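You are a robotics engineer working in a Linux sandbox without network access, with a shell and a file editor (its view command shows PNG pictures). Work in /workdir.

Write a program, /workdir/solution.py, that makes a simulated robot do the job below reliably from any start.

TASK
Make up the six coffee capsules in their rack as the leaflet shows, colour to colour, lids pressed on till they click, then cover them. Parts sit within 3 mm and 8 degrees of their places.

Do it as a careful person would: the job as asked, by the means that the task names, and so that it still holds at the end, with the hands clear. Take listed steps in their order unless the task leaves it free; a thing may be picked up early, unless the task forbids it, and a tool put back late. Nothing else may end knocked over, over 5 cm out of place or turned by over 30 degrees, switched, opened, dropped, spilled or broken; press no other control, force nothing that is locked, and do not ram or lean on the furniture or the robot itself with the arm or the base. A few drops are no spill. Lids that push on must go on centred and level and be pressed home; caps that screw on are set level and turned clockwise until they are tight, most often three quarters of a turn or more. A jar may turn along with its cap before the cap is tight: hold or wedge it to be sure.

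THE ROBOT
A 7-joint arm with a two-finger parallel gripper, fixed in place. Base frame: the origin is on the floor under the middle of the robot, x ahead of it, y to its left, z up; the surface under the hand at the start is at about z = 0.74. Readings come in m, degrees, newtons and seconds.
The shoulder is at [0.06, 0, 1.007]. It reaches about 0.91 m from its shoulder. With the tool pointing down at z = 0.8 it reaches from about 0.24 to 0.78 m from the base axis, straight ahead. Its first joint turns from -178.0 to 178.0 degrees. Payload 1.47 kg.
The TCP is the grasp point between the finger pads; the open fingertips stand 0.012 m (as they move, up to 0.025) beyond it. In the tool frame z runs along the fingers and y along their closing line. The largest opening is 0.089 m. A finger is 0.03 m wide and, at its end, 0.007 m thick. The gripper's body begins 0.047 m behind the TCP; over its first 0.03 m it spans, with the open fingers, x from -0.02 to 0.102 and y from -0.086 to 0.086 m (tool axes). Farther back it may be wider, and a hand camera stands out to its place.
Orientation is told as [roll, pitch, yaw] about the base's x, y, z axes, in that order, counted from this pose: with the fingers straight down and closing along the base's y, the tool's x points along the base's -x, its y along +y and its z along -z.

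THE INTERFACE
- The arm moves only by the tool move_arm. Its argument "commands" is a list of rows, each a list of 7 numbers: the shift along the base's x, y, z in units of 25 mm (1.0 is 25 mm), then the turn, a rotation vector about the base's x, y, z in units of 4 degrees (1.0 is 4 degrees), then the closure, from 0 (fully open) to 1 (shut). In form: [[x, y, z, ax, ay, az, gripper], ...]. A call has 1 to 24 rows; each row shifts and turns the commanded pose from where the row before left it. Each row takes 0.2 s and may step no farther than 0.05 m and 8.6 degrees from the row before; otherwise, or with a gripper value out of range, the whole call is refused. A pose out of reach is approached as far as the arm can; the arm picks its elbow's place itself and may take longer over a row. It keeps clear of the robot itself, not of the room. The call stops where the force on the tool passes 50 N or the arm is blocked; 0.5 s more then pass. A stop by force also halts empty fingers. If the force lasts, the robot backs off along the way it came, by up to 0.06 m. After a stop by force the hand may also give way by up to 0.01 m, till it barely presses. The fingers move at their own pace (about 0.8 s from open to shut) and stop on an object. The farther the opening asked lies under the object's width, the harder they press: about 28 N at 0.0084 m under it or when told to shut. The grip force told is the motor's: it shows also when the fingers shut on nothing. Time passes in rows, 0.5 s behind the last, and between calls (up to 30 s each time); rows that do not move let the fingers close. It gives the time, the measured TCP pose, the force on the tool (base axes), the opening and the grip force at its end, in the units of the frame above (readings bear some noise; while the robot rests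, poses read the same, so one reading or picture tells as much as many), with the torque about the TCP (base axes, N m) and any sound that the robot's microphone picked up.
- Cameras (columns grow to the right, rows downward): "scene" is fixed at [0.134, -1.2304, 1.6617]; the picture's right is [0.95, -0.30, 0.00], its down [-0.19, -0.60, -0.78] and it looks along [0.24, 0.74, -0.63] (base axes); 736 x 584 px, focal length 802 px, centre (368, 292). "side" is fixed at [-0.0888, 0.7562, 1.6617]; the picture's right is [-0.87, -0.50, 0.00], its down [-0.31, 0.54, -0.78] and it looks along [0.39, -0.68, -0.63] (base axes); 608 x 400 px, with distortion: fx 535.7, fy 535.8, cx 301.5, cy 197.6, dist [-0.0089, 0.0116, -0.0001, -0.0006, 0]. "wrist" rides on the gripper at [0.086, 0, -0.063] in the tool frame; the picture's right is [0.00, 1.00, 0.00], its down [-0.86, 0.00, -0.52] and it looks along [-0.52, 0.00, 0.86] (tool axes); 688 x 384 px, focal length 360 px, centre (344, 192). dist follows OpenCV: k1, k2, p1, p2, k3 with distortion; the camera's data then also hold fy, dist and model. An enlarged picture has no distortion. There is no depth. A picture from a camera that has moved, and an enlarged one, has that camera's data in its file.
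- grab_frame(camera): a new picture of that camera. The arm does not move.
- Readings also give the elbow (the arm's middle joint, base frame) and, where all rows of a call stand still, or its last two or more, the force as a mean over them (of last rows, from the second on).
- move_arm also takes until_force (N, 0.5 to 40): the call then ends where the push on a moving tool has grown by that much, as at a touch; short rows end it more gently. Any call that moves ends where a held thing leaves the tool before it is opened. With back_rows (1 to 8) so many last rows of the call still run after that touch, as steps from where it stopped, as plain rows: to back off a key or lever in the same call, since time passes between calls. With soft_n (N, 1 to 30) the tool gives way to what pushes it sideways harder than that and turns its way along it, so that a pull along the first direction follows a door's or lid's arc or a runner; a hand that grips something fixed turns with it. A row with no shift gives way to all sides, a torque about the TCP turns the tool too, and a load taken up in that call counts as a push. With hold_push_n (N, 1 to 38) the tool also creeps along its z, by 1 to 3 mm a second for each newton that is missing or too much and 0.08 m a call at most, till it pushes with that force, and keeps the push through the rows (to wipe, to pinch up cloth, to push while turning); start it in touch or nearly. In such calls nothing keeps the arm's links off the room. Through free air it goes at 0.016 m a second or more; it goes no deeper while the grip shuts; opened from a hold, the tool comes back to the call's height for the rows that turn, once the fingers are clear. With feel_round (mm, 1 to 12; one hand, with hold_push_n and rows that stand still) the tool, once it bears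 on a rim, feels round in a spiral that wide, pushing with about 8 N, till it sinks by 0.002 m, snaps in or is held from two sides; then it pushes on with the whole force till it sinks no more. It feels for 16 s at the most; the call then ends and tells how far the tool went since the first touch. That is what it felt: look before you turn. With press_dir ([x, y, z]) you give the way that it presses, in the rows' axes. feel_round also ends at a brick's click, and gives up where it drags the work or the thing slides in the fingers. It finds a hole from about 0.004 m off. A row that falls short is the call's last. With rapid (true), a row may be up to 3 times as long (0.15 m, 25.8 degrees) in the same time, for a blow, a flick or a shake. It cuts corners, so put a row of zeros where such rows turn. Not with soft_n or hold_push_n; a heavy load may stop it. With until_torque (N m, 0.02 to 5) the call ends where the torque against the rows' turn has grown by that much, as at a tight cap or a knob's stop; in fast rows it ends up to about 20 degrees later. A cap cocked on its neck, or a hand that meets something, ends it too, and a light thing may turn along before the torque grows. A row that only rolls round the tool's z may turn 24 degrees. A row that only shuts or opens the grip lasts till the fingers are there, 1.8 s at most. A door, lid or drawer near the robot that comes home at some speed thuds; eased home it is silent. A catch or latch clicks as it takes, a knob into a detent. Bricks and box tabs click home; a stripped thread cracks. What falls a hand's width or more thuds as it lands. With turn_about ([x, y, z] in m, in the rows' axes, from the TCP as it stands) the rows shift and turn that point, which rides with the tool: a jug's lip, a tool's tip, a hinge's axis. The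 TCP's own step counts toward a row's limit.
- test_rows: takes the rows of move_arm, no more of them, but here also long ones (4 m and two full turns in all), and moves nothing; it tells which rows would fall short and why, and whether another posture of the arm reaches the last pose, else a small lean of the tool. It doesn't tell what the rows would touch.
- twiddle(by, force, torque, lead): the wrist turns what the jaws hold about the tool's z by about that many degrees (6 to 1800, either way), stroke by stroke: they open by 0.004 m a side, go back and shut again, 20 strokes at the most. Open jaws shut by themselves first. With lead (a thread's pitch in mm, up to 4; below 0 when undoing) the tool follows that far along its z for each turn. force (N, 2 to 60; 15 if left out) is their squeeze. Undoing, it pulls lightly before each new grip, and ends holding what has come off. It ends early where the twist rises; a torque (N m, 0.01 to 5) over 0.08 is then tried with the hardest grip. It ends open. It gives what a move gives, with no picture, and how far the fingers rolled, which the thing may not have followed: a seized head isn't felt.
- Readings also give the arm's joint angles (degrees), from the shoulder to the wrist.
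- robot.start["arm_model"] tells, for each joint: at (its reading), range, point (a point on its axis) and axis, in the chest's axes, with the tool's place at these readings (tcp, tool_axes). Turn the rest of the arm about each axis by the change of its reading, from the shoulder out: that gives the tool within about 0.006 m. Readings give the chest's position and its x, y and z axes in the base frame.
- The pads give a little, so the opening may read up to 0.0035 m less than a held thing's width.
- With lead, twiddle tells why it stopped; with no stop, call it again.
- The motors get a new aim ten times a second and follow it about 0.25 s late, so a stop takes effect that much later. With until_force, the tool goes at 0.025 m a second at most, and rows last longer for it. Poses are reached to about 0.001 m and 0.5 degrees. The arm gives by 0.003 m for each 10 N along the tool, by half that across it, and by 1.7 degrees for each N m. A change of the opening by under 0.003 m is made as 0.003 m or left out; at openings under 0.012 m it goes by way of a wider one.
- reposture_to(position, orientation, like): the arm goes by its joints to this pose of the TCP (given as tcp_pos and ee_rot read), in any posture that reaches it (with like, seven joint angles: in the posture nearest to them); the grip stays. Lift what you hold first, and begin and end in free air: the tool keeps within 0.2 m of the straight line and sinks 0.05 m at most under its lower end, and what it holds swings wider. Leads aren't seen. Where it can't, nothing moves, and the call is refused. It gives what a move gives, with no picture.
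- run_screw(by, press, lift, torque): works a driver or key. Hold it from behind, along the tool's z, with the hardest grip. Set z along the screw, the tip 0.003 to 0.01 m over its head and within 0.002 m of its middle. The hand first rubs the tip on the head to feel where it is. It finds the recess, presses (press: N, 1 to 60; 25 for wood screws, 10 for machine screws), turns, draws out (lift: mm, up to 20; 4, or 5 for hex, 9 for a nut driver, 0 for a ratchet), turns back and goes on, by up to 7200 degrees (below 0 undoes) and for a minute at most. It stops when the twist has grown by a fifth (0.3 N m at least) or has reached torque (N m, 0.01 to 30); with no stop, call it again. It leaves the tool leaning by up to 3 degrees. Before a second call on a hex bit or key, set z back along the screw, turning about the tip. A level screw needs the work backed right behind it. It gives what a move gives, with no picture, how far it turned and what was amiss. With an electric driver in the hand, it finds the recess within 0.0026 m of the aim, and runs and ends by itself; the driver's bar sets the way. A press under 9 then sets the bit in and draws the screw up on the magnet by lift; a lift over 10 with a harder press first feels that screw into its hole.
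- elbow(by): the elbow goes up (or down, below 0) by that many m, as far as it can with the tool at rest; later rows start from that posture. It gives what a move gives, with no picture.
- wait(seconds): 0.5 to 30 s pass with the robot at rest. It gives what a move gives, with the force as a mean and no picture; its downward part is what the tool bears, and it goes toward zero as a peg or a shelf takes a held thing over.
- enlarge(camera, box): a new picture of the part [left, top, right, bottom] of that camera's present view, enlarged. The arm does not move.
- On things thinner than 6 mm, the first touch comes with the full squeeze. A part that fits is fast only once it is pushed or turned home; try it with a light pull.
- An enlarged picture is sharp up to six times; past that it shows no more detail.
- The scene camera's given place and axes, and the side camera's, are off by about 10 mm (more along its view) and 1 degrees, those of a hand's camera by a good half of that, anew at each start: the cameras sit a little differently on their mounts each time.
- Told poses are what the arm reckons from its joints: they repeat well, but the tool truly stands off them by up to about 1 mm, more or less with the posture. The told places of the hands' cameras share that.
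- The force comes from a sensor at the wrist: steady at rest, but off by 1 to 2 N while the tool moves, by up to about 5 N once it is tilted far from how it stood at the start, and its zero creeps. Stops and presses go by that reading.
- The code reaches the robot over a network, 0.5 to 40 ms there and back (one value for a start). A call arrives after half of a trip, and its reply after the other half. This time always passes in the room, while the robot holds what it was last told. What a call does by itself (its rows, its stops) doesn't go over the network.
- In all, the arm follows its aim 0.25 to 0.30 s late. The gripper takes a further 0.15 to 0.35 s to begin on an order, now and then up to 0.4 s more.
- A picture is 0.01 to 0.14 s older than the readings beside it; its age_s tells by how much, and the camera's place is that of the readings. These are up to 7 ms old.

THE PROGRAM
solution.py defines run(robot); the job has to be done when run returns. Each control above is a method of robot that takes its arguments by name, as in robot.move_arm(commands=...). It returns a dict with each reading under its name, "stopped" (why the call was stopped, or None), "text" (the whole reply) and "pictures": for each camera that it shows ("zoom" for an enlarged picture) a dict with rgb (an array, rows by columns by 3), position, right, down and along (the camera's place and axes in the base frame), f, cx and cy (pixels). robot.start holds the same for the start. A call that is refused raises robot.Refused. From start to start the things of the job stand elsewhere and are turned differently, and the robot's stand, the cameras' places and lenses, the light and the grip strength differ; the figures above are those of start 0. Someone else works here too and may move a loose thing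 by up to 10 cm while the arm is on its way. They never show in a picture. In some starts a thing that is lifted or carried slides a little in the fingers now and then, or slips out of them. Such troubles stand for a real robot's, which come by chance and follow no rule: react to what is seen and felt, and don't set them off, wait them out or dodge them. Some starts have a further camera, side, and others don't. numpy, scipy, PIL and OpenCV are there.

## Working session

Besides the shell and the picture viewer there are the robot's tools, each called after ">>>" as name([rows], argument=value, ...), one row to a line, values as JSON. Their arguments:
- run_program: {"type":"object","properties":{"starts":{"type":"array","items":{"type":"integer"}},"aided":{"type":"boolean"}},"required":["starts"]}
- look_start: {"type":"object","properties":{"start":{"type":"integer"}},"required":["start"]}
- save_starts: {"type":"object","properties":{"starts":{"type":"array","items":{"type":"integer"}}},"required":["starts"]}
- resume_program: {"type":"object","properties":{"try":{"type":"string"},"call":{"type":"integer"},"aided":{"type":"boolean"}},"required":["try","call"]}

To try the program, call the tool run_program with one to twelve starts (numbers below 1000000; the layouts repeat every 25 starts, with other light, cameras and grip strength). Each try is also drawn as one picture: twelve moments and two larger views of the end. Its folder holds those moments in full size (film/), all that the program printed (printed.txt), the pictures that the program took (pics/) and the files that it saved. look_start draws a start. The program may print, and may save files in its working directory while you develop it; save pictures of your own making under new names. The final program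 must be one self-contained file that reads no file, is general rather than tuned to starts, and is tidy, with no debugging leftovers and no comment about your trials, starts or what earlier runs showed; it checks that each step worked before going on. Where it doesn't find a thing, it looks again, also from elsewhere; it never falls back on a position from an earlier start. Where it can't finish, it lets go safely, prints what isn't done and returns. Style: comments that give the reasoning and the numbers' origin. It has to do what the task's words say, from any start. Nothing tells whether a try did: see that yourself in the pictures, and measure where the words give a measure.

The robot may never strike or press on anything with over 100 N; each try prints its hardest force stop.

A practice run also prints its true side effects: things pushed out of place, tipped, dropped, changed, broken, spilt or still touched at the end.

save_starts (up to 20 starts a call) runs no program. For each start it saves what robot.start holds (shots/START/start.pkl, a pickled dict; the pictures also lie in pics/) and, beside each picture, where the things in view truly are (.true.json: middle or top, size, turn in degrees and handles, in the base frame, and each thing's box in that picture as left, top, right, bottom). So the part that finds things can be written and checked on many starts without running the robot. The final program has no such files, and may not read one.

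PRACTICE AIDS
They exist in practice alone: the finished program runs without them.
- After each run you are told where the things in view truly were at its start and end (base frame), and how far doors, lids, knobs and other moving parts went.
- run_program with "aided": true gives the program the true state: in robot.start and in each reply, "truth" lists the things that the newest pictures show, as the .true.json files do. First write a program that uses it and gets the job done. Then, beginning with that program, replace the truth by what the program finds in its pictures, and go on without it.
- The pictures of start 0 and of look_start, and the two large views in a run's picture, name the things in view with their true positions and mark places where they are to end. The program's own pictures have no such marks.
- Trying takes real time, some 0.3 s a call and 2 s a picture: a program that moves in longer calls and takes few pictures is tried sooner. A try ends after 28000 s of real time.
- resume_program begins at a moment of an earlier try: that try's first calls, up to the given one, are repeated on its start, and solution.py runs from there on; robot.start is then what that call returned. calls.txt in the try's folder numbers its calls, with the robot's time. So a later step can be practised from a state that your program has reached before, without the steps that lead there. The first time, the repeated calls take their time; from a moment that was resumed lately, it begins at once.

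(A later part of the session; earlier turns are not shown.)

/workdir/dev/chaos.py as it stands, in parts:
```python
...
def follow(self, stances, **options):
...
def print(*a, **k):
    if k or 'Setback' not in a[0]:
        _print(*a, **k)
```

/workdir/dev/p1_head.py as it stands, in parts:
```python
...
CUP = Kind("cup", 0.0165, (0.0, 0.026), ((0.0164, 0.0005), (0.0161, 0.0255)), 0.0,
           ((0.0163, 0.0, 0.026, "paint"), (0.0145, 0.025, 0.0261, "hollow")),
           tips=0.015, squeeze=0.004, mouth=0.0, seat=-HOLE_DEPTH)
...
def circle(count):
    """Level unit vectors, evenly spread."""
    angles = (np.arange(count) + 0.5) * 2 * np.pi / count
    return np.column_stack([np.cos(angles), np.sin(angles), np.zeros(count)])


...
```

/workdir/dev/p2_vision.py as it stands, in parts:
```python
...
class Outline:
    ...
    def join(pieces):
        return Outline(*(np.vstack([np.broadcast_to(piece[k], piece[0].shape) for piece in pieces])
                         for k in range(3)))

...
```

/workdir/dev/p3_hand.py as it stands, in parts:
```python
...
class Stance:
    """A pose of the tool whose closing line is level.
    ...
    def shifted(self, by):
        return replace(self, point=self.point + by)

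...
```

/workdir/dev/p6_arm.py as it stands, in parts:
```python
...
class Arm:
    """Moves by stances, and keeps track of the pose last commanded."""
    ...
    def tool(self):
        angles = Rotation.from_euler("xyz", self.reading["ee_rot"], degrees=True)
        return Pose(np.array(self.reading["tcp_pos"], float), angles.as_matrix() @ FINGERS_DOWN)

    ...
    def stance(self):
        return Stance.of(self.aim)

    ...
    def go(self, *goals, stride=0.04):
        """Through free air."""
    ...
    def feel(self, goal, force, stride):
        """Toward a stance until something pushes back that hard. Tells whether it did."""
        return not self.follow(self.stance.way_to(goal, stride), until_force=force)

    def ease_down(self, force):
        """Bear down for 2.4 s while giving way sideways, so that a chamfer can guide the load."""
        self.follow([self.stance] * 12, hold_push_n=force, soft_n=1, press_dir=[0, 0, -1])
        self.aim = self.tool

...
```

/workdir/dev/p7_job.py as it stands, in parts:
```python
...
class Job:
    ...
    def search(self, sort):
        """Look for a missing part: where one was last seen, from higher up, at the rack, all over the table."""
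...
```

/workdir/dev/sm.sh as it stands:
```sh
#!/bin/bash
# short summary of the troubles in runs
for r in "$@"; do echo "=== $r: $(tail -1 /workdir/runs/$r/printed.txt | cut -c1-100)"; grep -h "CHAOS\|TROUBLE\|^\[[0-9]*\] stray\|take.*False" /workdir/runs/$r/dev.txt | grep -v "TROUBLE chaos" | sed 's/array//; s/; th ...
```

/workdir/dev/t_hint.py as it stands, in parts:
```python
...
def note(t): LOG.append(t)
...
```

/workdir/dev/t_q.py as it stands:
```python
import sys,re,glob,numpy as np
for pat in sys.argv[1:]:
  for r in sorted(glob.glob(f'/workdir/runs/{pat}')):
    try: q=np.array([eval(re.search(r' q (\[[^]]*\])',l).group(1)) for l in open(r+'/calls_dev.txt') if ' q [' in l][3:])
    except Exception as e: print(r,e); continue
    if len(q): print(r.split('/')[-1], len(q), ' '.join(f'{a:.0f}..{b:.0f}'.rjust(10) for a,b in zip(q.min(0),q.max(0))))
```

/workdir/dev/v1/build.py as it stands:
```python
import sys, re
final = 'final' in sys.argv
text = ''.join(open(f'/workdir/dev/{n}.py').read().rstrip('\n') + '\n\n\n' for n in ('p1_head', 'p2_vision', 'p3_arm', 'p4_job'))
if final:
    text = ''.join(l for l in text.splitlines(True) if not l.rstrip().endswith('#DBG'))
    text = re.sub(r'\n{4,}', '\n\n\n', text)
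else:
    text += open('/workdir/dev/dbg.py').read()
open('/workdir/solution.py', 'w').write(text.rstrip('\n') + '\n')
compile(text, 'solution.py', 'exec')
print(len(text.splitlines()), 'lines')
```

```bash
cd /workdir/dev && ./sm.sh 022_start25 022_start29 022_start33 | grep -v "== take" | cut -c1-110; python3 t_q.py '022*'
```

```text
=== 022_start25: Done: six cups, pads and clicked lids are in the rack, under the cover.
[57] CHAOS late dropped gold cup at [57. 8. 86.]
[74] CHAOS down dropped gold cup at [31. -0. 62.]
[88] stray gold cup 0.91 at [31. -1. 5.] tilt 31 mouth 0.52 truth (([-1.6, 0.4, 1.9]), 25)
[163] CHAOS late dropped red cup at [-30. 66. 85.]
[176] stray red cup 0.83 at [-36. 184. -10.] tilt 175 mouth 0.71 truth None
[201] stray red cup 0.86 at [ 91. 172. -7.] tilt 90 mouth 0.21 truth (([-0.3, 0.1, 2.4]), 90)
[279] CHAOS late dropped red pad at [30. 66. 82.]
[342] CHAOS late dropped red pad at [30. 66. 81.]
[352] stray red pad 0.88 at [33. 75. 23.] tilt 1 mouth 0.03 truth (([0.2, 0.8, 0.9]), 180)
[398] CHAOS down dropped red pad at [30. 66. 55.]
[409] stray red pad 0.56 at [29. 67. 1.] tilt 5 mouth 1.12 truth (([0.5, 0.2, 0.5]), 180)
[437] CHAOS any dropped teal lid at [ 18. -89. 72.]
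[452] CHAOS any dropped red lid at [-139. 45. 72.]
[470] CHAOS late dropped red lid at [30. 66. 72.]
[480] stray red lid 0.82 at [23. 80. 13.] tilt 29 mouth 0.31 truth (([-0.5, 0.2, 1.6]), 29)
[534] CHAOS late dropped teal lid at [ 30. -66. 73.]
[544] stray teal lid 0.91 at [ 5. -158. -15.] tilt 166 mouth -0.18 truth None
[569] stray teal lid 0.92 at [ -99. -178. -17.] tilt 164 mouth -0.07 truth None
[594] stray teal lid 0.91 at [ -97. -176. -17.] tilt 174 mouth 0.09 truth None
[619] stray teal lid 0.91 at [ -98. -175. -15.] tilt 165 mouth -0.04 truth None
[644] stray teal lid 0.91 at [-100. -171. -17.] tilt 169 mouth 0.01 truth None
[669] stray teal lid 0.91 at [ -98. -172. -16.] tilt 164 mouth -0.11 truth None
[694] stray teal lid 0.77 at [-121. -184. -3.] tilt 92 mouth -0.19 truth None
[721] CHAOS late dropped teal lid at [ 6. -112. 72.]
[853] CHAOS late dropped teal lid at [ -31. -118. 72.]
=== 022_start29: Done: six cups, pads and clicked lids are in the rack, under the cover.
[73] TROUBLE the teal cup does not go into its place (tool in rack [ 28. -67. 37.])
[133] TROUBLE the teal cup does not go into its place (tool in rack [ 29. -67. 37.])
[176] CHAOS down dropped teal cup at [-30. -66. 58.]
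[187] stray teal cup 0.79 at [-30. -66. 1.] tilt 0 mouth 1.12 truth (([0. , 0.3, 0.9]), 0)
[264] CHAOS late dropped gold pad at [30. 0. 82.]
[274] stray gold pad 0.55 at [-31. -0. 18.] tilt 67 mouth 0.36 truth (([0.2, 0.6, 1.2]), 66)
[280] TROUBLE the fingers missed the gold pad (tool in rack [-32. -0. 116.])
[293] stray gold pad 0.49 at [-30. 0. 19.] tilt 61 mouth 0.27 truth (([0.1, 0.4, 0.4]), 62)
[323] CHAOS late dropped teal pad at [ 30. -67. 82.]
[371] CHAOS late dropped red pad at [ 27. 114. 82.]
[403] CHAOS late dropped teal pad at [-24. -71. 81.]
[413] stray teal pad 0.58 at [ -8. -86. 9.] tilt 4 mouth 0.78 truth (([0.8, 1. , 0.5]), 0)
[473] CHAOS late dropped gold pad at [-29. -0. 83.]
[483] stray gold pad 0.58 at [-31. -1. 17.] tilt 52 mouth 0.37 truth (([-0.3, 0.7, 2.4]), 51)
[542] CHAOS late dropped red pad at [-30. 66. 83.]
[603] CHAOS late dropped teal lid at [ 26. -91. 72.]
[613] stray teal lid 0.90 at [ -6. -212. -17.] tilt 165 mouth -0.08 truth None
[641] stray teal lid 0.90 at [-151. -65. -16.] tilt 163 mouth -0.03 truth None
[666] stray teal lid 0.90 at [-166. -112. -17.] tilt 163 mouth 0.12 truth None
[691] stray teal lid 0.90 at [-170. -111. -17.] tilt 165 mouth 0.03 truth None
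[716] stray teal lid 0.78 at [-178. -88. -4.] tilt 91 mouth -0.18 truth None
[748] CHAOS down dropped teal lid at [ 30. -66. 49.]
[762] stray teal lid 0.90 at [ 30. -66. 14.] tilt 4 mouth 0.18 truth None
[788] CHAOS late dropped teal lid at [-30. -66. 72.]
[832] stray teal lid 0.81 at [ -34. -126. -12.] tilt 17 mouth 0.37 truth None
[859] CHAOS any dropped teal lid at [-30. -66. 71.]
[872] stray teal lid 0.81 at [ -36. -122. -12.] tilt 18 mouth 0.37 truth None
[898] CHAOS any dropped teal lid at [-31. -92. 71.]
[1006] CHAOS late dropped cover at [ 10. -17. 114.]
[1016] stray cover 0.69 at [ 58. -74. 35.] tilt 0 mouth 1.14 truth (([ -1.2, 0.1, -12.5]), 9)
=== 022_start33: Done: six cups, pads and clicked lids are in the rack, under the cover.
[124] CHAOS down dropped teal cup at [-32. -65. 53.]
[135] stray teal cup 0.81 at [-30. -66. 1.] tilt 0 mouth 1.12 truth (([-0.1, -0.5, 1.1]), 0)
[218] CHAOS late dropped gold pad at [-31. -0. 82.]
[228] stray gold pad 0.85 at [-104. 17. -10.] tilt 30 mouth -0.51 truth (([-0.3, 0. , 1.9]), 151)
[318] CHAOS any dropped gold lid at [-132. 129. 72.]
[333] CHAOS any dropped teal lid at [ -25. -116. 72.]
[346] stray teal lid 0.91 at [-123. -177. -17.] tilt 167 mouth -0.08 truth None
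[375] stray teal lid 0.90 at [-18. 213. -18.] tilt 166 mouth -0.00 truth None
[400] stray teal lid 0.90 at [-35. 241. -17.] tilt 163 mouth -0.14 truth None
[425] stray teal lid 0.90 at [-55. 226. -18.] tilt 167 mouth -0.06 truth None
[450] stray teal lid 0.82 at [-17. 259. -4.] tilt 83 mouth -0.15 truth None
[480] CHAOS late dropped gold lid at [30. -0. 72.]
[554] CHAOS down dropped gold lid at [31. -0. 44.]
[565] stray gold lid 0.87 at [30. -0. 11.] tilt 1 mouth -0.60 truth (([0.4, 0.2, 4. ]), 0)
[626] CHAOS down dropped gold lid at [30. 0. 44.]
[637] stray gold lid 0.87 at [30. 0. 12.] tilt 3 mouth -0.62 truth (([ 0.3, -0.4, 3.4]), 0)
[663] CHAOS down dropped gold lid at [-24. -0. 44.]
[673] stray gold lid 0.85 at [-31. -0. 12.] tilt 2 mouth -0.58 truth (([43.3, 43.6, 1.6]), 0)
[728] CHAOS late dropped cover at [ -0. -0. 112.]
[738] stray cover 0.65 at [ 21. -62. 44.] tilt 0 mouth 1.04 truth (([ -2.7, -1.8, -12. ]), 14)
[766] CHAOS any dropped cover at [ -1. 0. 113.]
[779] stray cover 0.66 at [ 9. 69. 45.] tilt 0 mouth 0.95 truth (([ -0.5, -2.1, -18.2]), 7)
[808] CHAOS late dropped cover at [ 1. -0. 113.]
[818] stray cover 0.73 at [-10. 39. 48.] tilt 0 mouth 0.07 truth (([ 4.2, 0.3, -13.1]), 10)
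[846] CHAOS down dropped cover at [-0. 0. 93.]
[856] stray cover 0.57 at [-2. 1. 31.] tilt 0 mouth 0.98 truth (([ 2.8, 2.7, -12.5]), 0)
022_start25 717   -123..69    -46..62    -55..61    52..174    -70..75    20..103  -159..156
022_start26 436    -38..60    -51..59   -69..121    85..180    -99..42    22..115  -102..158
022_start29 846   -32..116    -12..70   -123..42    29..141    -76..98    15..118  -163..159
022_start33 707   -15..176    -21..77   -133..72    37..165   -77..136   -95..106  -118..152
022_start35 638    -5..119    -18..66    -73..34    54..156   -76..176   -95..103  -174..155
```

```bash
cd /workdir/dev && awk -F'[][]' '$2>=43 && $2<=135' /workdir/runs/022_start29/dev.txt | grep -v "track" | cut -c1-150; grep -A2 "take.*lid False" /workdir/runs/022_start25/dev.txt | sed -n 5,32p | grep stance | cut -c1-150
```

```text
[44] saw teal cup (0.83, array([0.3156, 0.3255, 0.7519])) mouth 0.36
[44]    stance [51.855, 0.414, 0.779, 180.0, 0.0] cost 0.0 room 0.029
[48]    truth pick: off [-0.6  0.1  1.1] tilt 0
[48] load 0.77 shift [-0.2 -0.   0. ] yaw 0.0
[49]    stance [33.952, 0.644, 0.848, 180.0, 0.1] cost 0.0 room 0.061
[51]    truth insert: off [-0.9  0.3  1.3] tilt 0
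[51] load 0.67 shift [ 0.   0.  -0.2] yaw 0.0
[51] rack 0.69 [-0.1  0.1  0. ] -0.02
[53] touch teal cup short 8.6 of 12.0
[54] eased teal cup short 8.5 force [-0.6 -0.6  4.8] torque [ 0.1  -0.03  0.01]
[58] again teal cup short 9.0
[59] eased teal cup short 8.9 force [0.7 0.8 3.9] torque [ 0.03 -0.08  0.02]
[63] again teal cup short 10.0
[64] eased teal cup short 8.4 force [1.1 0.6 4.2] torque [ 0.14 -0.01  0.  ]
[68] again teal cup short 9.1
[69] eased teal cup short 8.8 force [-0.2  0.7  5. ] torque [ 0.03  0.08 -0.01]
[73] again teal cup short 8.8
[73] TROUBLE the teal cup does not go into its place (tool in rack [ 28. -67.  37.])
[74]    stance [58.454, 0.557, 0.78, 180.0, 0.1] cost 0.8 room 0.046
[81] == search teal cup
[81]    stance [58.511, 0.564, 0.922, 180.0, 0.0] cost 0.0 room 0.142
[84] == take gold cup True
[84]    stance [62.651, 0.48, 0.779, 180.0, 0.0] cost 0.0 room 0.013
[87] saw gold cup (0.9, array([0.2808, 0.4263, 0.7519])) mouth 0.36
[87]    stance [62.621, 0.48, 0.779, 180.0, 0.0] cost 0.0 room 0.013
[91]    truth pick: off [-0.8  0.2  1.1] tilt 0
[91] load 0.85 shift [0.3 0.  0. ] yaw 0.0
[92]    stance [39.815, 0.635, 0.848, 180.002, -0.1] cost 0.0 room 0.061
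[94]    truth insert: off [-0.7  0.3  1.1] tilt 0
[94] load 0.65 shift [0.  0.  0.5] yaw 0.0
[94] rack 0.70 [-0.2 -0.1  0. ] 0.01
[96] touch gold cup short -0.1 of 12.0
[100] placed gold cup 0.77
[100] == take teal cup True
[100]    stance [58.523, 0.557, 0.779, 180.0, 0.0] cost 0.0 room 0.045
[103] saw teal cup (0.81, array([0.3512, 0.4751, 0.7519])) mouth 0.36
[103]    stance [58.496, 0.557, 0.779, 180.0, 0.0] cost 0.0 room 0.045
[107]    truth pick: off [-0.3  0.6  1.1] tilt 0
[107] load 0.77 shift [-0.1 -0.   0. ] yaw 0.0
[108]    stance [33.969, 0.644, 0.847, 179.998, 0.1] cost 0.0 room 0.051
[111]    truth insert: off [-1.1  0.1  1.3] tilt 0
[111] load 0.71 shift [0.  0.  0.2] yaw 0.0
[111] rack 0.78 [-0.1 -0.   0. ] -0.02
[113] touch teal cup short 9.0 of 12.0
[114] eased teal cup short 8.9 force [-0.2 -0.1  5.3] torque [ 0.08 -0.03  0.01]
[118] again teal cup short 8.9
[119] eased teal cup short 8.6 force [0.9 0.9 4.9] torque [-0.02  0.1   0.02]
[123] again teal cup short 8.8
[124] eased teal cup short 8.7 force [-0.3  0.   5.1] torque [-0.01 -0.04  0.01]
[128] again teal cup short 8.6
[129] eased teal cup short 8.3 force [0.6 0.7 3.8] torque [0.01 0.02 0.01]
[133] again teal cup short 8.9
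[133] TROUBLE the teal cup does not go into its place (tool in rack [ 29. -67.  37.])
[134]    stance [58.454, 0.558, 0.779, 180.0, 0.1] cost 0.8 room 0.045
[544]    stance [-42.868, 0.532, 0.769, 130.336, -30.0] cost 70.0 room 0.012
[550]    stance [-58.222, 0.456, 0.762, 252.939, 70.0] cost 83.8 room 0.012
[569]    stance [-52.813, 0.479, 0.769, 180.0, -30.0] cost 69.5 room 0.032
[575]    stance [-58.165, 0.457, 0.762, 252.882, 70.0] cost 84.2 room 0.012
[594]    stance [-52.498, 0.479, 0.769, 180.0, -30.0] cost 69.5 room 0.031
[600]    stance [-58.316, 0.456, 0.762, 253.032, 70.0] cost 83.8 room 0.012
[619]    stance [-52.579, 0.477, 0.769, 180.0, -30.0] cost 69.5 room 0.031
[625]    stance [-58.352, 0.456, 0.762, 253.068, 70.0] cost 83.8 room 0.012
[644]    stance [-52.391, 0.473, 0.769, 180.0, -30.0] cost 69.5 room 0.028
[650]    stance [-58.294, 0.456, 0.762, 253.011, 70.0] cost 83.0 room 0.012
[669]    stance [-52.376, 0.475, 0.769, 180.0, -30.0] cost 69.5 room 0.029
[675]    stance [-58.249, 0.456, 0.762, 252.966, 70.0] cost 82.9 room 0.012
[694]    stance [-55.429, 0.467, 0.772, 243.661, 0.0] cost 0.6 room 0.041
[700]    stance [-56.817, 0.465, 0.762, 271.533, 70.0] cost 28.2 room 0.011
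```

```bash
cd /workdir/dev && awk -F'[][]' '$2>=52 && $2<=73' /workdir/runs/022_start29/calls_dev.txt | cut -c1-165;  awk -F'[][]' '$2>=134 && $2<=190' /workdir/runs/022_start29/dev.txt | grep -v "track\|stance" | cut -c1-150; cat /workdir/runs/0{15,16,17,18,19,20,21,22}_*/dev.txt | grep "touch.*cup" | awk '{print $6}' | sort -n | awk '{printf "%s ", $1}'
```

```text
[52] t 74.5 rows 9 {'until_force': 4} p [0.5944, 0.3598, 0.8056] rot [0.0, 0.1, -145.9] F [0.1, 0.1, 0.0] T [-0.02, 0.01, 0.0] gap 0.0319 19.2 q [27.3, 44.4, 9.2, 80
[53] t 76.5 rows 11 {'until_force': 4} p [0.5944, 0.3597, 0.7984] rot [0.0, 0.1, -145.9] F [-0.1, -0.3, 0.5] T [0.03, -0.01, 0.0] gap 0.0319 18.5 q [27.3, 45.0, 9.2,
[54] t 79.5 rows 12 {'hold_push_n': 5} p [0.5943, 0.3596, 0.7983] rot [0.0, 0.5, -145.9] F [-0.6, -0.4, 4.9] T [0.07, -0.02, 0.01] gap 0.0319 18.5 q [27.2, 44.7, 9.2
[55] t 80.3 rows 1 {} p [0.5932, 0.3585, 0.7985] rot [0.0, 0.5, -145.9] F [0.1, 0.3, 0.2] T [-0.02, 0.01, 0.0] gap 0.0319 19.0 q [27.1, 44.4, 9.2, 81.6, -7.9, 54.1, 
[56] t 81.2 rows 1 {} p [0.5938, 0.358, 0.7988] rot [-0.1, 0.1, -145.9] F [0.4, 1.7, 0.3] T [0.04, 0.03, 0.01] gap 0.0319 18.7 q [27.1, 44.6, 9.3, 81.1, -7.9, 54.8, 
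[57] t 82.0 rows 1 {'until_force': 4} p [0.5931, 0.3577, 0.8012] rot [0.0, 0.0, -145.9] F [0.7, 0.6, 0.2] T [0.0, -0.02, 0.01] gap 0.0319 18.8 q [27.2, 44.4, 9.2, 81
[58] t 83.5 rows 8 {'until_force': 4} p [0.5937, 0.3584, 0.7988] rot [0.0, -0.1, -145.9] F [0.3, 0.4, 1.0] T [0.01, -0.03, 0.0] gap 0.0319 18.7 q [27.2, 44.8, 9.2, 8
[59] t 86.5 rows 12 {'hold_push_n': 5} p [0.594, 0.3583, 0.7987] rot [-0.2, 0.0, -146.3] F [0.7, 1.0, 4.0] T [0.0, -0.07, 0.02] gap 0.0319 18.3 q [27.1, 44.8, 9.2, 8
[60] t 87.3 rows 1 {} p [0.5936, 0.3589, 0.7988] rot [0.3, -0.1, -146.3] F [2.1, 1.6, -0.1] T [0.05, -0.07, 0.01] gap 0.0319 18.3 q [27.4, 44.8, 9.0, 80.6, -8.0, 55.
[61] t 88.1 rows 1 {} p [0.5934, 0.3585, 0.7991] rot [-0.1, 0.0, -146.3] F [4.1, 2.6, -0.7] T [0.13, -0.18, 0.02] gap 0.0319 18.7 q [27.1, 44.6, 9.2, 80.9, -7.7, 55.
[62] t 89.6 rows 1 {'until_force': 4} p [0.5925, 0.3576, 0.8016] rot [-0.1, 0.1, -145.7] F [2.2, 0.8, 1.6] T [-0.03, -0.06, 0.02] gap 0.0319 18.7 q [27.0, 44.2, 9.3,
[63] t 91.1 rows 8 {'until_force': 4} p [0.5919, 0.3588, 0.7998] rot [-0.2, 0.6, -145.6] F [3.2, 2.3, -0.8] T [0.11, -0.1, 0.0] gap 0.0319 16.9 q [27.0, 43.9, 9.4, 8
[64] t 94.1 rows 12 {'hold_push_n': 5} p [0.5932, 0.3597, 0.7982] rot [-0.4, -1.2, -145.9] F [1.1, 0.8, 4.3] T [0.11, 0.0, 0.0] gap 0.0319 16.7 q [27.2, 45.9, 9.4, 7
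[65] t 94.8 rows 1 {} p [0.593, 0.3598, 0.7984] rot [-0.1, -1.3, -145.8] F [3.2, 2.3, -1.3] T [0.17, -0.12, 0.01] gap 0.0319 16.0 q [27.4, 45.8, 9.2, 78.6, -7.8, 57.
[66] t 95.6 rows 1 {} p [0.5932, 0.3595, 0.799] rot [-0.1, -1.2, -145.8] F [3.3, 3.3, -0.8] T [0.17, -0.12, 0.01] gap 0.0319 16.6 q [27.3, 45.7, 9.3, 78.9, -7.7, 57.
[67] t 96.4 rows 1 {'until_force': 4} p [0.5918, 0.3587, 0.8003] rot [0.1, 0.4, -146.1] F [3.1, 2.9, -1.1] T [0.16, -0.12, 0.01] gap 0.0319 16.0 q [27.3, 44.0, 9.1, 
[68] t 97.9 rows 7 {'until_force': 4} p [0.5927, 0.3584, 0.7989] rot [0.2, 0.2, -146.2] F [0.6, 0.8, 0.9] T [0.03, -0.04, 0.01] gap 0.0319 15.9 q [27.4, 44.4, 9.0, 8
[69] t 100.9 rows 12 {'hold_push_n': 5} p [0.5934, 0.3582, 0.7986] rot [-0.1, -0.2, -146.2] F [-0.2, 0.9, 5.1] T [0.0, 0.09, -0.01] gap 0.0319 16.6 q [27.2, 44.9, 9.
[70] t 101.7 rows 1 {} p [0.593, 0.3587, 0.799] rot [0.3, -0.3, -146.2] F [2.3, 2.0, -0.4] T [0.09, -0.08, 0.01] gap 0.0319 16.4 q [27.5, 44.9, 9.0, 80.4, -8.0, 55.7
[71] t 102.5 rows 1 {} p [0.594, 0.3579, 0.7999] rot [-0.2, -0.7, -146.2] F [0.5, 1.6, -0.4] T [0.06, -0.02, 0.01] gap 0.0319 16.1 q [27.1, 45.2, 9.2, 79.6, -7.7, 56
[72] t 103.2 rows 1 {'until_force': 4} p [0.5942, 0.3573, 0.8015] rot [-0.3, 0.0, -146.2] F [0.1, 0.1, 0.1] T [-0.01, 0.01, 0.0] gap 0.0319 17.1 q [26.9, 44.4, 9.3, 
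[73] t 104.9 rows 8 {'until_force': 4} p [0.5937, 0.358, 0.7986] rot [-0.3, 0.0, -146.2] F [-0.2, 0.1, 0.8] T [0.01, -0.04, 0.0] gap 0.0319 16.5 q [27.0, 44.7, 9.3, 
[141] == search teal cup
[144] == take teal cup True
[147] saw teal cup (0.81, array([0.3523, 0.4754, 0.7519])) mouth 0.36
[151]    truth pick: off [-0.   0.6  1.1] tilt 0
[151] load 0.79 shift [-0.1 -0.   0. ] yaw 0.0
[155]    truth insert: off [-1.  -0.1  1.6] tilt 0
[155] load 0.69 shift [ 0.   0.  -0.3] yaw 0.0
[155] rack 0.76 [0.5 0.3 0. ] 0.01
[157] touch teal cup short 10.8 of 12.0
[158] eased teal cup short -0.3 force [0.2 0.5 3.6] torque [-0.02  0.03  0.01]
[162] placed teal cup 0.78
[162] == take teal cup True
[165] saw teal cup (0.81, array([0.2061, 0.6099, 0.7519])) mouth 0.36
[169]    truth pick: off [-0.1 -0.1  1.1] tilt 0
[169] load 0.77 shift [ 0.5 -0.   0. ] yaw 0.0
[172]    truth insert: off [-0.2  0.2  0.4] tilt 0
[172] load 0.56 shift [0.  0.  0.3] yaw 0.0
[172] rack 1.00 [-0.2 -0.1  0. ] -0.03
[176] CHAOS down dropped teal cup at [-30. -66.  58.]
[176] TROUBLE chaos (tool in rack [-30. -66.  58.])
[177] == search teal cup
[180] hints 0.75 [-30. -66.   1.], 0.75 [-30. -66.   1.]
[187] stray teal cup 0.79 at [-30. -66.   1.] tilt 0 mouth 1.12 truth (array([0. , 0.3, 0.9]), 0)
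[187] == take red cup True
[190] saw red cup (0.86, array([0.138 , 0.6281, 0.7519])) mouth 0.36
-0.8 -0.6 -0.6 -0.6 -0.6 -0.5 -0.5 -0.5 -0.5 -0.5 -0.4 -0.4 -0.4 -0.4 -0.4 -0.4 -0.4 -0.4 -0.4 -0.4 -0.3 -0.3 -0.3 -0.3 -0.3 -0.3 -0.3 -0.3 -0.3 -0.3 -0.3 -0.3 -0.3 -0.3 -0.2 -0.2 -0.2 -0.2 -0.2 -0.2 -0.2 -0.2 -0.2 -0.2 -0.2 -0.2 -0.2 -0.2 -0.2 -0.2 -0.2 -0.2 -0.1 -0.1 -0.1 -0.1 -0.1 -0.1 -0.1 -0.1 -0.1 -0.1 -0.1 -0.1 -0.1 -0.1 -0.1 -0.1 -0.1 -0.1 -0.1 -0.1 -0.1 -0.1 -0.0 -0.0 -0.0 -0.0 -0.0 -0.0 0.0 0.0 0.0 0.0 0.0 0.0 0.0 0.0 0.0 0.0 0.0 0.0 0.1 0.1 0.1 0.1 0.1 0.2 0.2 0.2 0.2 0.2 0.2 0.2 0.2 0.2 0.2 0.2 0.2 0.2 0.3 0.4 0.4 0.4 0.5 0.5 0.6 0.6 0.7 0.8 1.6 7.1 7.9 7.9 8.2 8.3 8.3 8.5 8.6 8.6 8.7 8.8 8.9 8.9 9.0 9.0 9.0 9.1 9.1 9.1 9.1 9.4 9.7 9.8 9.8 9.9 10.1 10.2 10.2 10.2 10.3 10.3 10.3 10.4 10.4 10.4 10.4 10.4 10.5 10.5 10.5 10.5 10.5 10.5 10.5 10.6 10.6 10.6 10.6 10.7 10.8 10.8 10.8 10.8 10.9 10.9 10.9 10.9 10.9 11.0 11.0 11.1 11.1 11.1 11.1 11.2 11.2 11.2 11.3 11.3 11.4 11.9 11.9 
```

```bash
cd /workdir/dev && cat > t_seat.py <<'E'
import glob,re,sys
kind=sys.argv[1]
for pat in sys.argv[2:]:
  for r in sorted(glob.glob(f'/workdir/runs/{pat}')):
    seqs=[];last=''
    for l in open(r+'/dev.txt'):
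        if 'truth insert' in l: last=re.sub(' +',' ',l.split('off')[1].split('tilt')[0])
        m=re.search(r'(touch|eased|again) (?:\w+ )?'+kind+r' short ([-\d.]+)',l)
        if m:
            if m.group(1)=='touch': seqs.append([l.split()[0]])
            seqs[-1].append(m.group(1)[0]+m.group(2))
    print(r.split('/')[-1],len(seqs),' | '.join(' '.join(s[1:]) for s in seqs if len(s)>2))
E
python3 t_seat.py cup '01[89]*' '02*'
```

```text
018_start1 1 t11.1 e0.0
019_start1 6 t11.3 e0.0 | t9.8 e-0.7 | t8.5 e-0.1
019_start3 6 t11.2 e10.0 a9.9 e0.8 | t10.4 e-0.4
019_start9 6 t9.1 e9.0 a8.8 e8.3 a0.0
020_start25 2 t9.8 e-0.3
020_start27 6 t10.5 e-0.4 | t10.2 e-0.3
020_start30 6 
020_start33 6 t10.4 e-0.4 | t10.8 e-0.2 | t10.4 e-0.3
021_start25 6 t9.1 e5.3 a6.3 e5.2 a6.9 e5.3 a5.5 e5.1 a6.7 | t8.9 e8.2 a7.5 e0.3
021_start27 6 
021_start31 6 t10.2 e-0.6 | t10.5 e-0.3
021_start32 6 t10.3 e-0.7
021_start33 5 t10.7 e-0.3
021_start35 6 t9.1 e9.0 a8.9 e8.2 a9.0 e8.9 a11.5 e8.6 a0.8
022_start25 6 t10.5 e-0.3
022_start26 6 t11.3 e0.0
022_start29 7 t8.6 e8.5 a9.0 e8.9 a10.0 e8.4 a9.1 e8.8 a8.8 | t9.0 e8.9 a8.9 e8.6 a8.8 e8.7 a8.6 e8.3 a8.9 | t10.8 e-0.3
022_start33 5 t11.2 e-0.3 | t11.1 e1.4 | t8.2 e8.2 a8.1 e-0.2
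022_start35 6 t10.6 e-0.5
```

```bash
cd /workdir/dev && sed -n 50,55p /workdir/runs/022_start29/calls.txt | cut -c1-100 && cat build.py && cat > ex11.py <<'E'
def run(robot):
    arm = Arm(robot); arm.opening = CUP.width - CUP.squeeze
    base = arm.stance; home = base.point[2] - 0.0086
    short = lambda: round((arm.tool.origin[2] - home) * 1e3, 1)
    rng = np.random.default_rng(1)
    def twist(angles, force, soft=1):
        s = arm.stance
        arm.follow([replace(s, yaw=s.yaw + a) for a in angles], hold_push_n=force, soft_n=soft, press_dir=[0, 0, -1]); arm.aim = arm.tool
    def circ(r, force):
        s = arm.stance
        arm.follow([s] * 3 + [s.shifted(r * c) for c in np.vstack([circle(8), circle(8)])] + [s], hold_push_n=force, soft_n=1, press_dir=[0, 0, -1]); arm.aim = arm.tool
    S = dict(ease=lambda: arm.ease_down(5), hard=lambda: arm.ease_down(12),
             twist=lambda: twist([0, 0, 4, 8, 12, 8, 4, 0, -4, -8, -12, -8, -4, 0], 5),
             circ=lambda: circ(0.001, 4))
    names = list(S); k = 0
    for trial in range(36):
        off = np.append(rng.uniform(-0.0007, 0.0007, 2), 0) * (trial > 0)
        if trial:
            arm.go(Stance(np.append(arm.stance.point[:2], home + 0.022), base.yaw), stride=0.01)
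            arm.go(Stance(np.append(base.point[:2], home + 0.02) + off, base.yaw))
            arm.feel(Stance(np.append(arm.stance.point[:2], home), base.yaw), 4, 0.0015)
        if abs(arm.gap - CUP.width) > 0.0025:
            return print('slipped')
        s0, p0 = short(), (arm.tool.origin - base.point)[:2] * 1e3
        if s0 < 3:
            note(f"free {p0.round(1)} {s0}"); continue
        name = names[k % 4] if s0 < 9.6 else 'ease'; k += s0 < 9.6
        S[name]()
        note(f"{name} {p0.round(1)} {s0} -> {short()} {((arm.tool.origin - base.point)[:2] * 1e3).round(1)} F {arm.force} T {arm.torque}")
E
python3 build.py ex11.py
```

```text
50 72.1 s move_arm
51 72.1 s grab_frame
52 74.5 s move_arm
53 76.5 s move_arm
54 79.5 s move_arm
55 80.3 s move_arm
import sys, re, glob
final = 'final' in sys.argv
text = ''.join(open(n).read().rstrip('\n') + '\n\n\n' for n in sorted(glob.glob('/workdir/dev/p[0-9]_*.py')))
if final:
    text = ''.join(l for l in text.splitlines(True) if not l.rstrip().endswith('#DBG'))
    text = re.sub(r'\n{4,}', '\n\n\n', text)
else:
    text += open('/workdir/dev/dbg.py').read()
    for extra in sys.argv[1:]:
        text += '\n\n' + open('/workdir/dev/' + extra).read()
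open('/workdir/solution.py', 'w').write(text.rstrip('\n') + '\n')
compile(text, 'solution.py', 'exec')
print(len(text.splitlines()), 'lines')
1972 lines
```

>>> resume_program(try="022_start29", call=53)

```text
start 29: the program crashed; ended at 95 s after 10 calls; force stops 0; side effects: cap cup4 is still touched; picture: runs/023_start29/film.png
truly, at the start (base frame, m): red capsule cup middle [0.138, 0.628, 0.753], turned 31.0 degrees; red coffee pad middle [0.495, 0.677, 0.749], turned -121.0 degrees; red capsule cup middle [0.435, 0.545, 0.753], turned 123.0 degrees; red coffee pad middle [0.356, 0.578, 0.749], turned -137.0 degrees; gold capsule cup middle [0.281, 0.426, 0.753], turned 115.0 degrees; gold coffee pad middle [0.255, 0.372, 0.749], turned -145.0 degrees; gold capsule cup middle [0.334, 0.696, 0.753], turned -113.0 degrees; gold coffee pad middle [0.541, 0.523, 0.749], turned -154.0 degrees; teal capsule cup middle [0.316, 0.326, 0.753], turned 95.0 degrees; teal coffee pad middle [0.202, 0.426, 0.749], turned -39.0 degrees; teal capsule cup middle [0.206, 0.61, 0.753], turned -53.0 degrees; teal coffee pad middle [0.247, 0.475, 0.749], turned 76.0 degrees; clear cover middle [0.812, 0.272, 0.769], turned -52.0 degrees; red capsule lid middle [0.64, 0.074, 0.745], turned -157.0 degrees; red capsule lid middle [0.484, 0.124, 0.745], turned -23.0 degrees; gold capsule lid middle [0.709, 0.141, 0.745], turned -87.0 degrees
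truly, at the end (base frame, m): red capsule cup middle [0.138, 0.628, 0.753], turned 31.0 degrees; red coffee pad middle [0.495, 0.677, 0.749], turned -121.0 degrees; red capsule cup middle [0.435, 0.545, 0.753], turned 123.0 degrees; red coffee pad middle [0.356, 0.578, 0.749], turned -137.0 degrees; gold capsule cup middle [0.281, 0.426, 0.753], turned 115.0 degrees; gold coffee pad middle [0.255, 0.372, 0.749], turned -145.0 degrees; gold capsule cup middle [0.334, 0.696, 0.753], turned -113.0 degrees; gold coffee pad middle [0.541, 0.523, 0.749], turned -154.0 degrees; teal capsule cup middle [0.591, 0.358, 0.778], turned 79.0 degrees; teal coffee pad middle [0.202, 0.426, 0.749], turned -39.0 degrees; teal capsule cup middle [0.206, 0.61, 0.753], turned -53.0 degrees; teal coffee pad middle [0.247, 0.475, 0.749], turned 76.0 degrees; clear cover middle [0.812, 0.272, 0.769], turned -52.0 degrees; red capsule lid middle [0.64, 0.074, 0.745], turned -157.0 degrees; red capsule lid middle [0.484, 0.124, 0.745], turned -23.0 degrees; gold capsule lid middle [0.709, 0.141, 0.745], turned -87.0 degrees
Traceback (most recent call last):
  File "solution.py", line 1962, in run
    arm.go(Stance(np.append(arm.stance.point[:2], home + 0.022), base.yaw), stride=0.01)
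    ~~~~~~^^^^^^^^^^^^^^^^^^^^^^^^^^^^^^^^^^^^^^^^^^^^^^^^^^^^^^^^^^^^^^^^^^^^^^^^^^^^^^
  File "solution.py", line 1233, in go
    raise Trouble("the arm fell short")
<run_path>.Trouble: the arm fell short
```

```bash
cd /workdir/dev; ls; cat ex11.py; wc -l p*.py
```

```text
base0.py
build.py
cal.pkl
cal0.pkl
chaos.py
dbg.py
ex1.py
ex10.py
ex11.py
ex2.py
ex3.py
ex4.py
ex5.py
ex6.py
ex7.py
ex8.py
ex9.py
ik.py
lib.py
m1.py
m2.py
p1_head.py
p2_vision.py
p3_hand.py
p4_scene.py
p5_stray.py
p6_arm.py
p7_job.py
show.py
sm.sh
sub.py
t_cov2.py
t_cover.py
t_dims.py
t_far.py
t_held.py
t_held2.py
t_hint.py
t_hole.py
t_ik2.py
t_knob.py
t_label.py
t_mouth.py
t_mouth2.py
t_parts.py
t_place.py
t_q.py
t_rack.py
t_rim.py
t_s.py
t_seat.py
t_stray.py
t_wedge.py
t_wood.py
t_x.py
v0.py
v1
v1.py
v2.py
v3.py
def run(robot):
    arm = Arm(robot); arm.opening = CUP.width - CUP.squeeze
    base = arm.stance; home = base.point[2] - 0.0086
    short = lambda: round((arm.tool.origin[2] - home) * 1e3, 1)
    rng = np.random.default_rng(1)
    def twist(angles, force, soft=1):
        s = arm.stance
        arm.follow([replace(s, yaw=s.yaw + a) for a in angles], hold_push_n=force, soft_n=soft, press_dir=[0, 0, -1]); arm.aim = arm.tool
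    def circ(r, force):
        s = arm.stance
        arm.follow([s] * 3 + [s.shifted(r * c) for c in np.vstack([circle(8), circle(8)])] + [s], hold_push_n=force, soft_n=1, press_dir=[0, 0, -1]); arm.aim = arm.tool
    S = dict(ease=lambda: arm.ease_down(5), hard=lambda: arm.ease_down(12),
             twist=lambda: twist([0, 0, 4, 8, 12, 8, 4, 0, -4, -8, -12, -8, -4, 0], 5),
             circ=lambda: circ(0.001, 4))
    names = list(S); k = 0
    for trial in range(36):
        off = np.append(rng.uniform(-0.0007, 0.0007, 2), 0) * (trial > 0)
        if trial:
            arm.go(Stance(np.append(arm.stance.point[:2], home + 0.022), base.yaw), stride=0.01)
            arm.go(Stance(np.append(base.point[:2], home + 0.02) + off, base.yaw))
            arm.feel(Stance(np.append(arm.stance.point[:2], home), base.yaw), 4, 0.0015)
        if abs(arm.gap - CUP.width) > 0.0025:
            return print('slipped')
        s0, p0 = short(), (arm.tool.origin - base.point)[:2] * 1e3
        if s0 < 3:
            note(f"free {p0.round(1)} {s0}"); continue
        name = names[k % 4] if s0 < 9.6 else 'ease'; k += s0 < 9.6
        S[name]()
        note(f"{name} {p0.round(1)} {s0} -> {short()} {((arm.tool.origin - base.point)[:2] * 1e3).round(1)} F {arm.force} T {arm.torque}")
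  176 p1_head.py
  467 p2_vision.py
  134 p3_hand.py
  189 p4_scene.py
  178 p5_stray.py
  102 p6_arm.py
  626 p7_job.py
 1872 total
```

```bash
cd /workdir; ls runs | tail -20; cat runs/023_start29/calls_dev.txt | tail -30; cat runs/023_start29/dev.txt | tail -30; cat runs/023_start29/printed.txt | tail -20
```

```text
018_start1
019_start1
019_start3
019_start9
020_start25
020_start27
020_start30
020_start33
021_start25
021_start27
021_start31
021_start32
021_start33
021_start35
022_start25
022_start26
022_start29
022_start33
022_start35
023_start29
[1] t 79.5 rows 12 {'hold_push_n': 5} p [0.5942, 0.3597, 0.7985] rot [0.0, 0.5, -145.9] F [-0.7, -0.5, 4.8] T [0.07, -0.02, 0.0] gap 0.0319 19.4 q [27.2, 44.7, 9.2, 81.1, -7.9, 54.4, 4.3] []
[2] t 80.5 rows 2 {} p [0.5934, 0.3588, 0.8089] rot [0.1, -0.2, -145.9] F [0.1, -0.1, -0.1] T [0.02, 0.01, -0.01] gap 0.0319 18.5 q [27.2, 44.1, 9.3, 80.1, -7.8, 56.7, 4.1] []
[3] t 81.2 rows 1 {} p [0.5938, 0.361, 0.8093] rot [0.1, -0.2, -145.9] F [-0.1, 0.0, -0.2] T [0.01, -0.01, 0.0] gap 0.0319 18.6 q [27.4, 44.4, 9.3, 79.5, -7.8, 56.9, 4.3] []
[4] t 83.7 rows 14 {'until_force': 4} p [0.5937, 0.3607, 0.8001] rot [0.1, -0.3, -145.9] F [0.2, -0.1, 0.1] T [0.01, 0.02, 0.0] gap 0.0319 19.0 q [27.5, 45.1, 9.2, 79.8, -8.0, 55.9, 4.4] ['stopped in row 10: the force on the tool changed by as much as was asked; the commanded po']
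[5] t 86.7 rows 12 {'hold_push_n': 5} p [0.594, 0.3605, 0.7986] rot [-0.3, -0.2, -145.9] F [-0.1, 0.0, 3.7] T [0.08, -0.04, 0.01] gap 0.0319 19.0 q [27.2, 45.2, 9.4, 79.9, -7.7, 55.7, 4.0] []
[6] t 87.7 rows 2 {} p [0.5925, 0.3592, 0.8084] rot [-0.3, -0.2, -145.9] F [-0.1, -0.1, -0.1] T [0.0, -0.02, -0.01] gap 0.0319 18.2 q [27.0, 44.0, 9.5, 80.4, -7.5, 56.5, 3.9] []
[7] t 88.4 rows 1 {} p [0.5945, 0.3604, 0.8098] rot [0.4, -0.1, -145.9] F [0.2, -0.2, -0.1] T [0.02, 0.02, 0.0] gap 0.0319 18.2 q [27.6, 44.2, 9.1, 79.7, -8.1, 56.8, 4.5] []
[8] t 91.2 rows 14 {'until_force': 4} p [0.594, 0.3604, 0.7986] rot [0.4, -0.1, -145.9] F [-0.1, -0.1, 0.6] T [-0.01, 0.01, 0.0] gap 0.0319 18.6 q [27.6, 45.1, 9.0, 80.2, -8.2, 55.5, 4.5] ['stopped in row 11: the force on the tool changed by as much as was asked; the commanded po']
[9] t 94.2 rows 12 {'hold_push_n': 12} p [0.5925, 0.359, 0.79] rot [-0.2, 0.8, -146.0] F [-0.1, 0.3, 10.8] T [0.0, 0.05, -0.01] gap 0.0319 16.6 q [27.1, 44.9, 9.2, 82.3, -7.9, 52.7, 4.4] []
[10] t 95.4 rows 3 {} p [0.5899, 0.3567, 0.803] rot [0.0, -0.6, -146.0] F [0.0, -0.2, -0.5] T [0.03, 0.0, -0.01] gap 0.0319 16.3 q [27.2, 44.1, 9.3, 81.1, -7.8, 56.1, 4.3] []
[1] ease [0. 0.] 8.6 -> 8.5 [-0.1 -0.1] F [-0.7 -0.5  4.8] T [ 0.07 -0.02  0.  ]
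[5] ease [-0.6  0.9] 10.1 -> 8.6 [-0.3  0.7] F [-0.1  0.   3.7] T [ 0.08 -0.04  0.01]
[9] hard [-0.3  0.6] 8.6 -> 0.0 [-1.8 -0.8] F [-0.1  0.3 10.8] T [ 0.    0.05 -0.01]
Traceback (most recent call last):
  File "solution.py", line 1962, in run
    arm.go(Stance(np.append(arm.stance.point[:2], home + 0.022), base.yaw), stride=0.01)
    ~~~~~~^^^^^^^^^^^^^^^^^^^^^^^^^^^^^^^^^^^^^^^^^^^^^^^^^^^^^^^^^^^^^^^^^^^^^^^^^^^^^^
  File "solution.py", line 1233, in go
    raise Trouble("the arm fell short")
<run_path>.Trouble: the arm fell short
```

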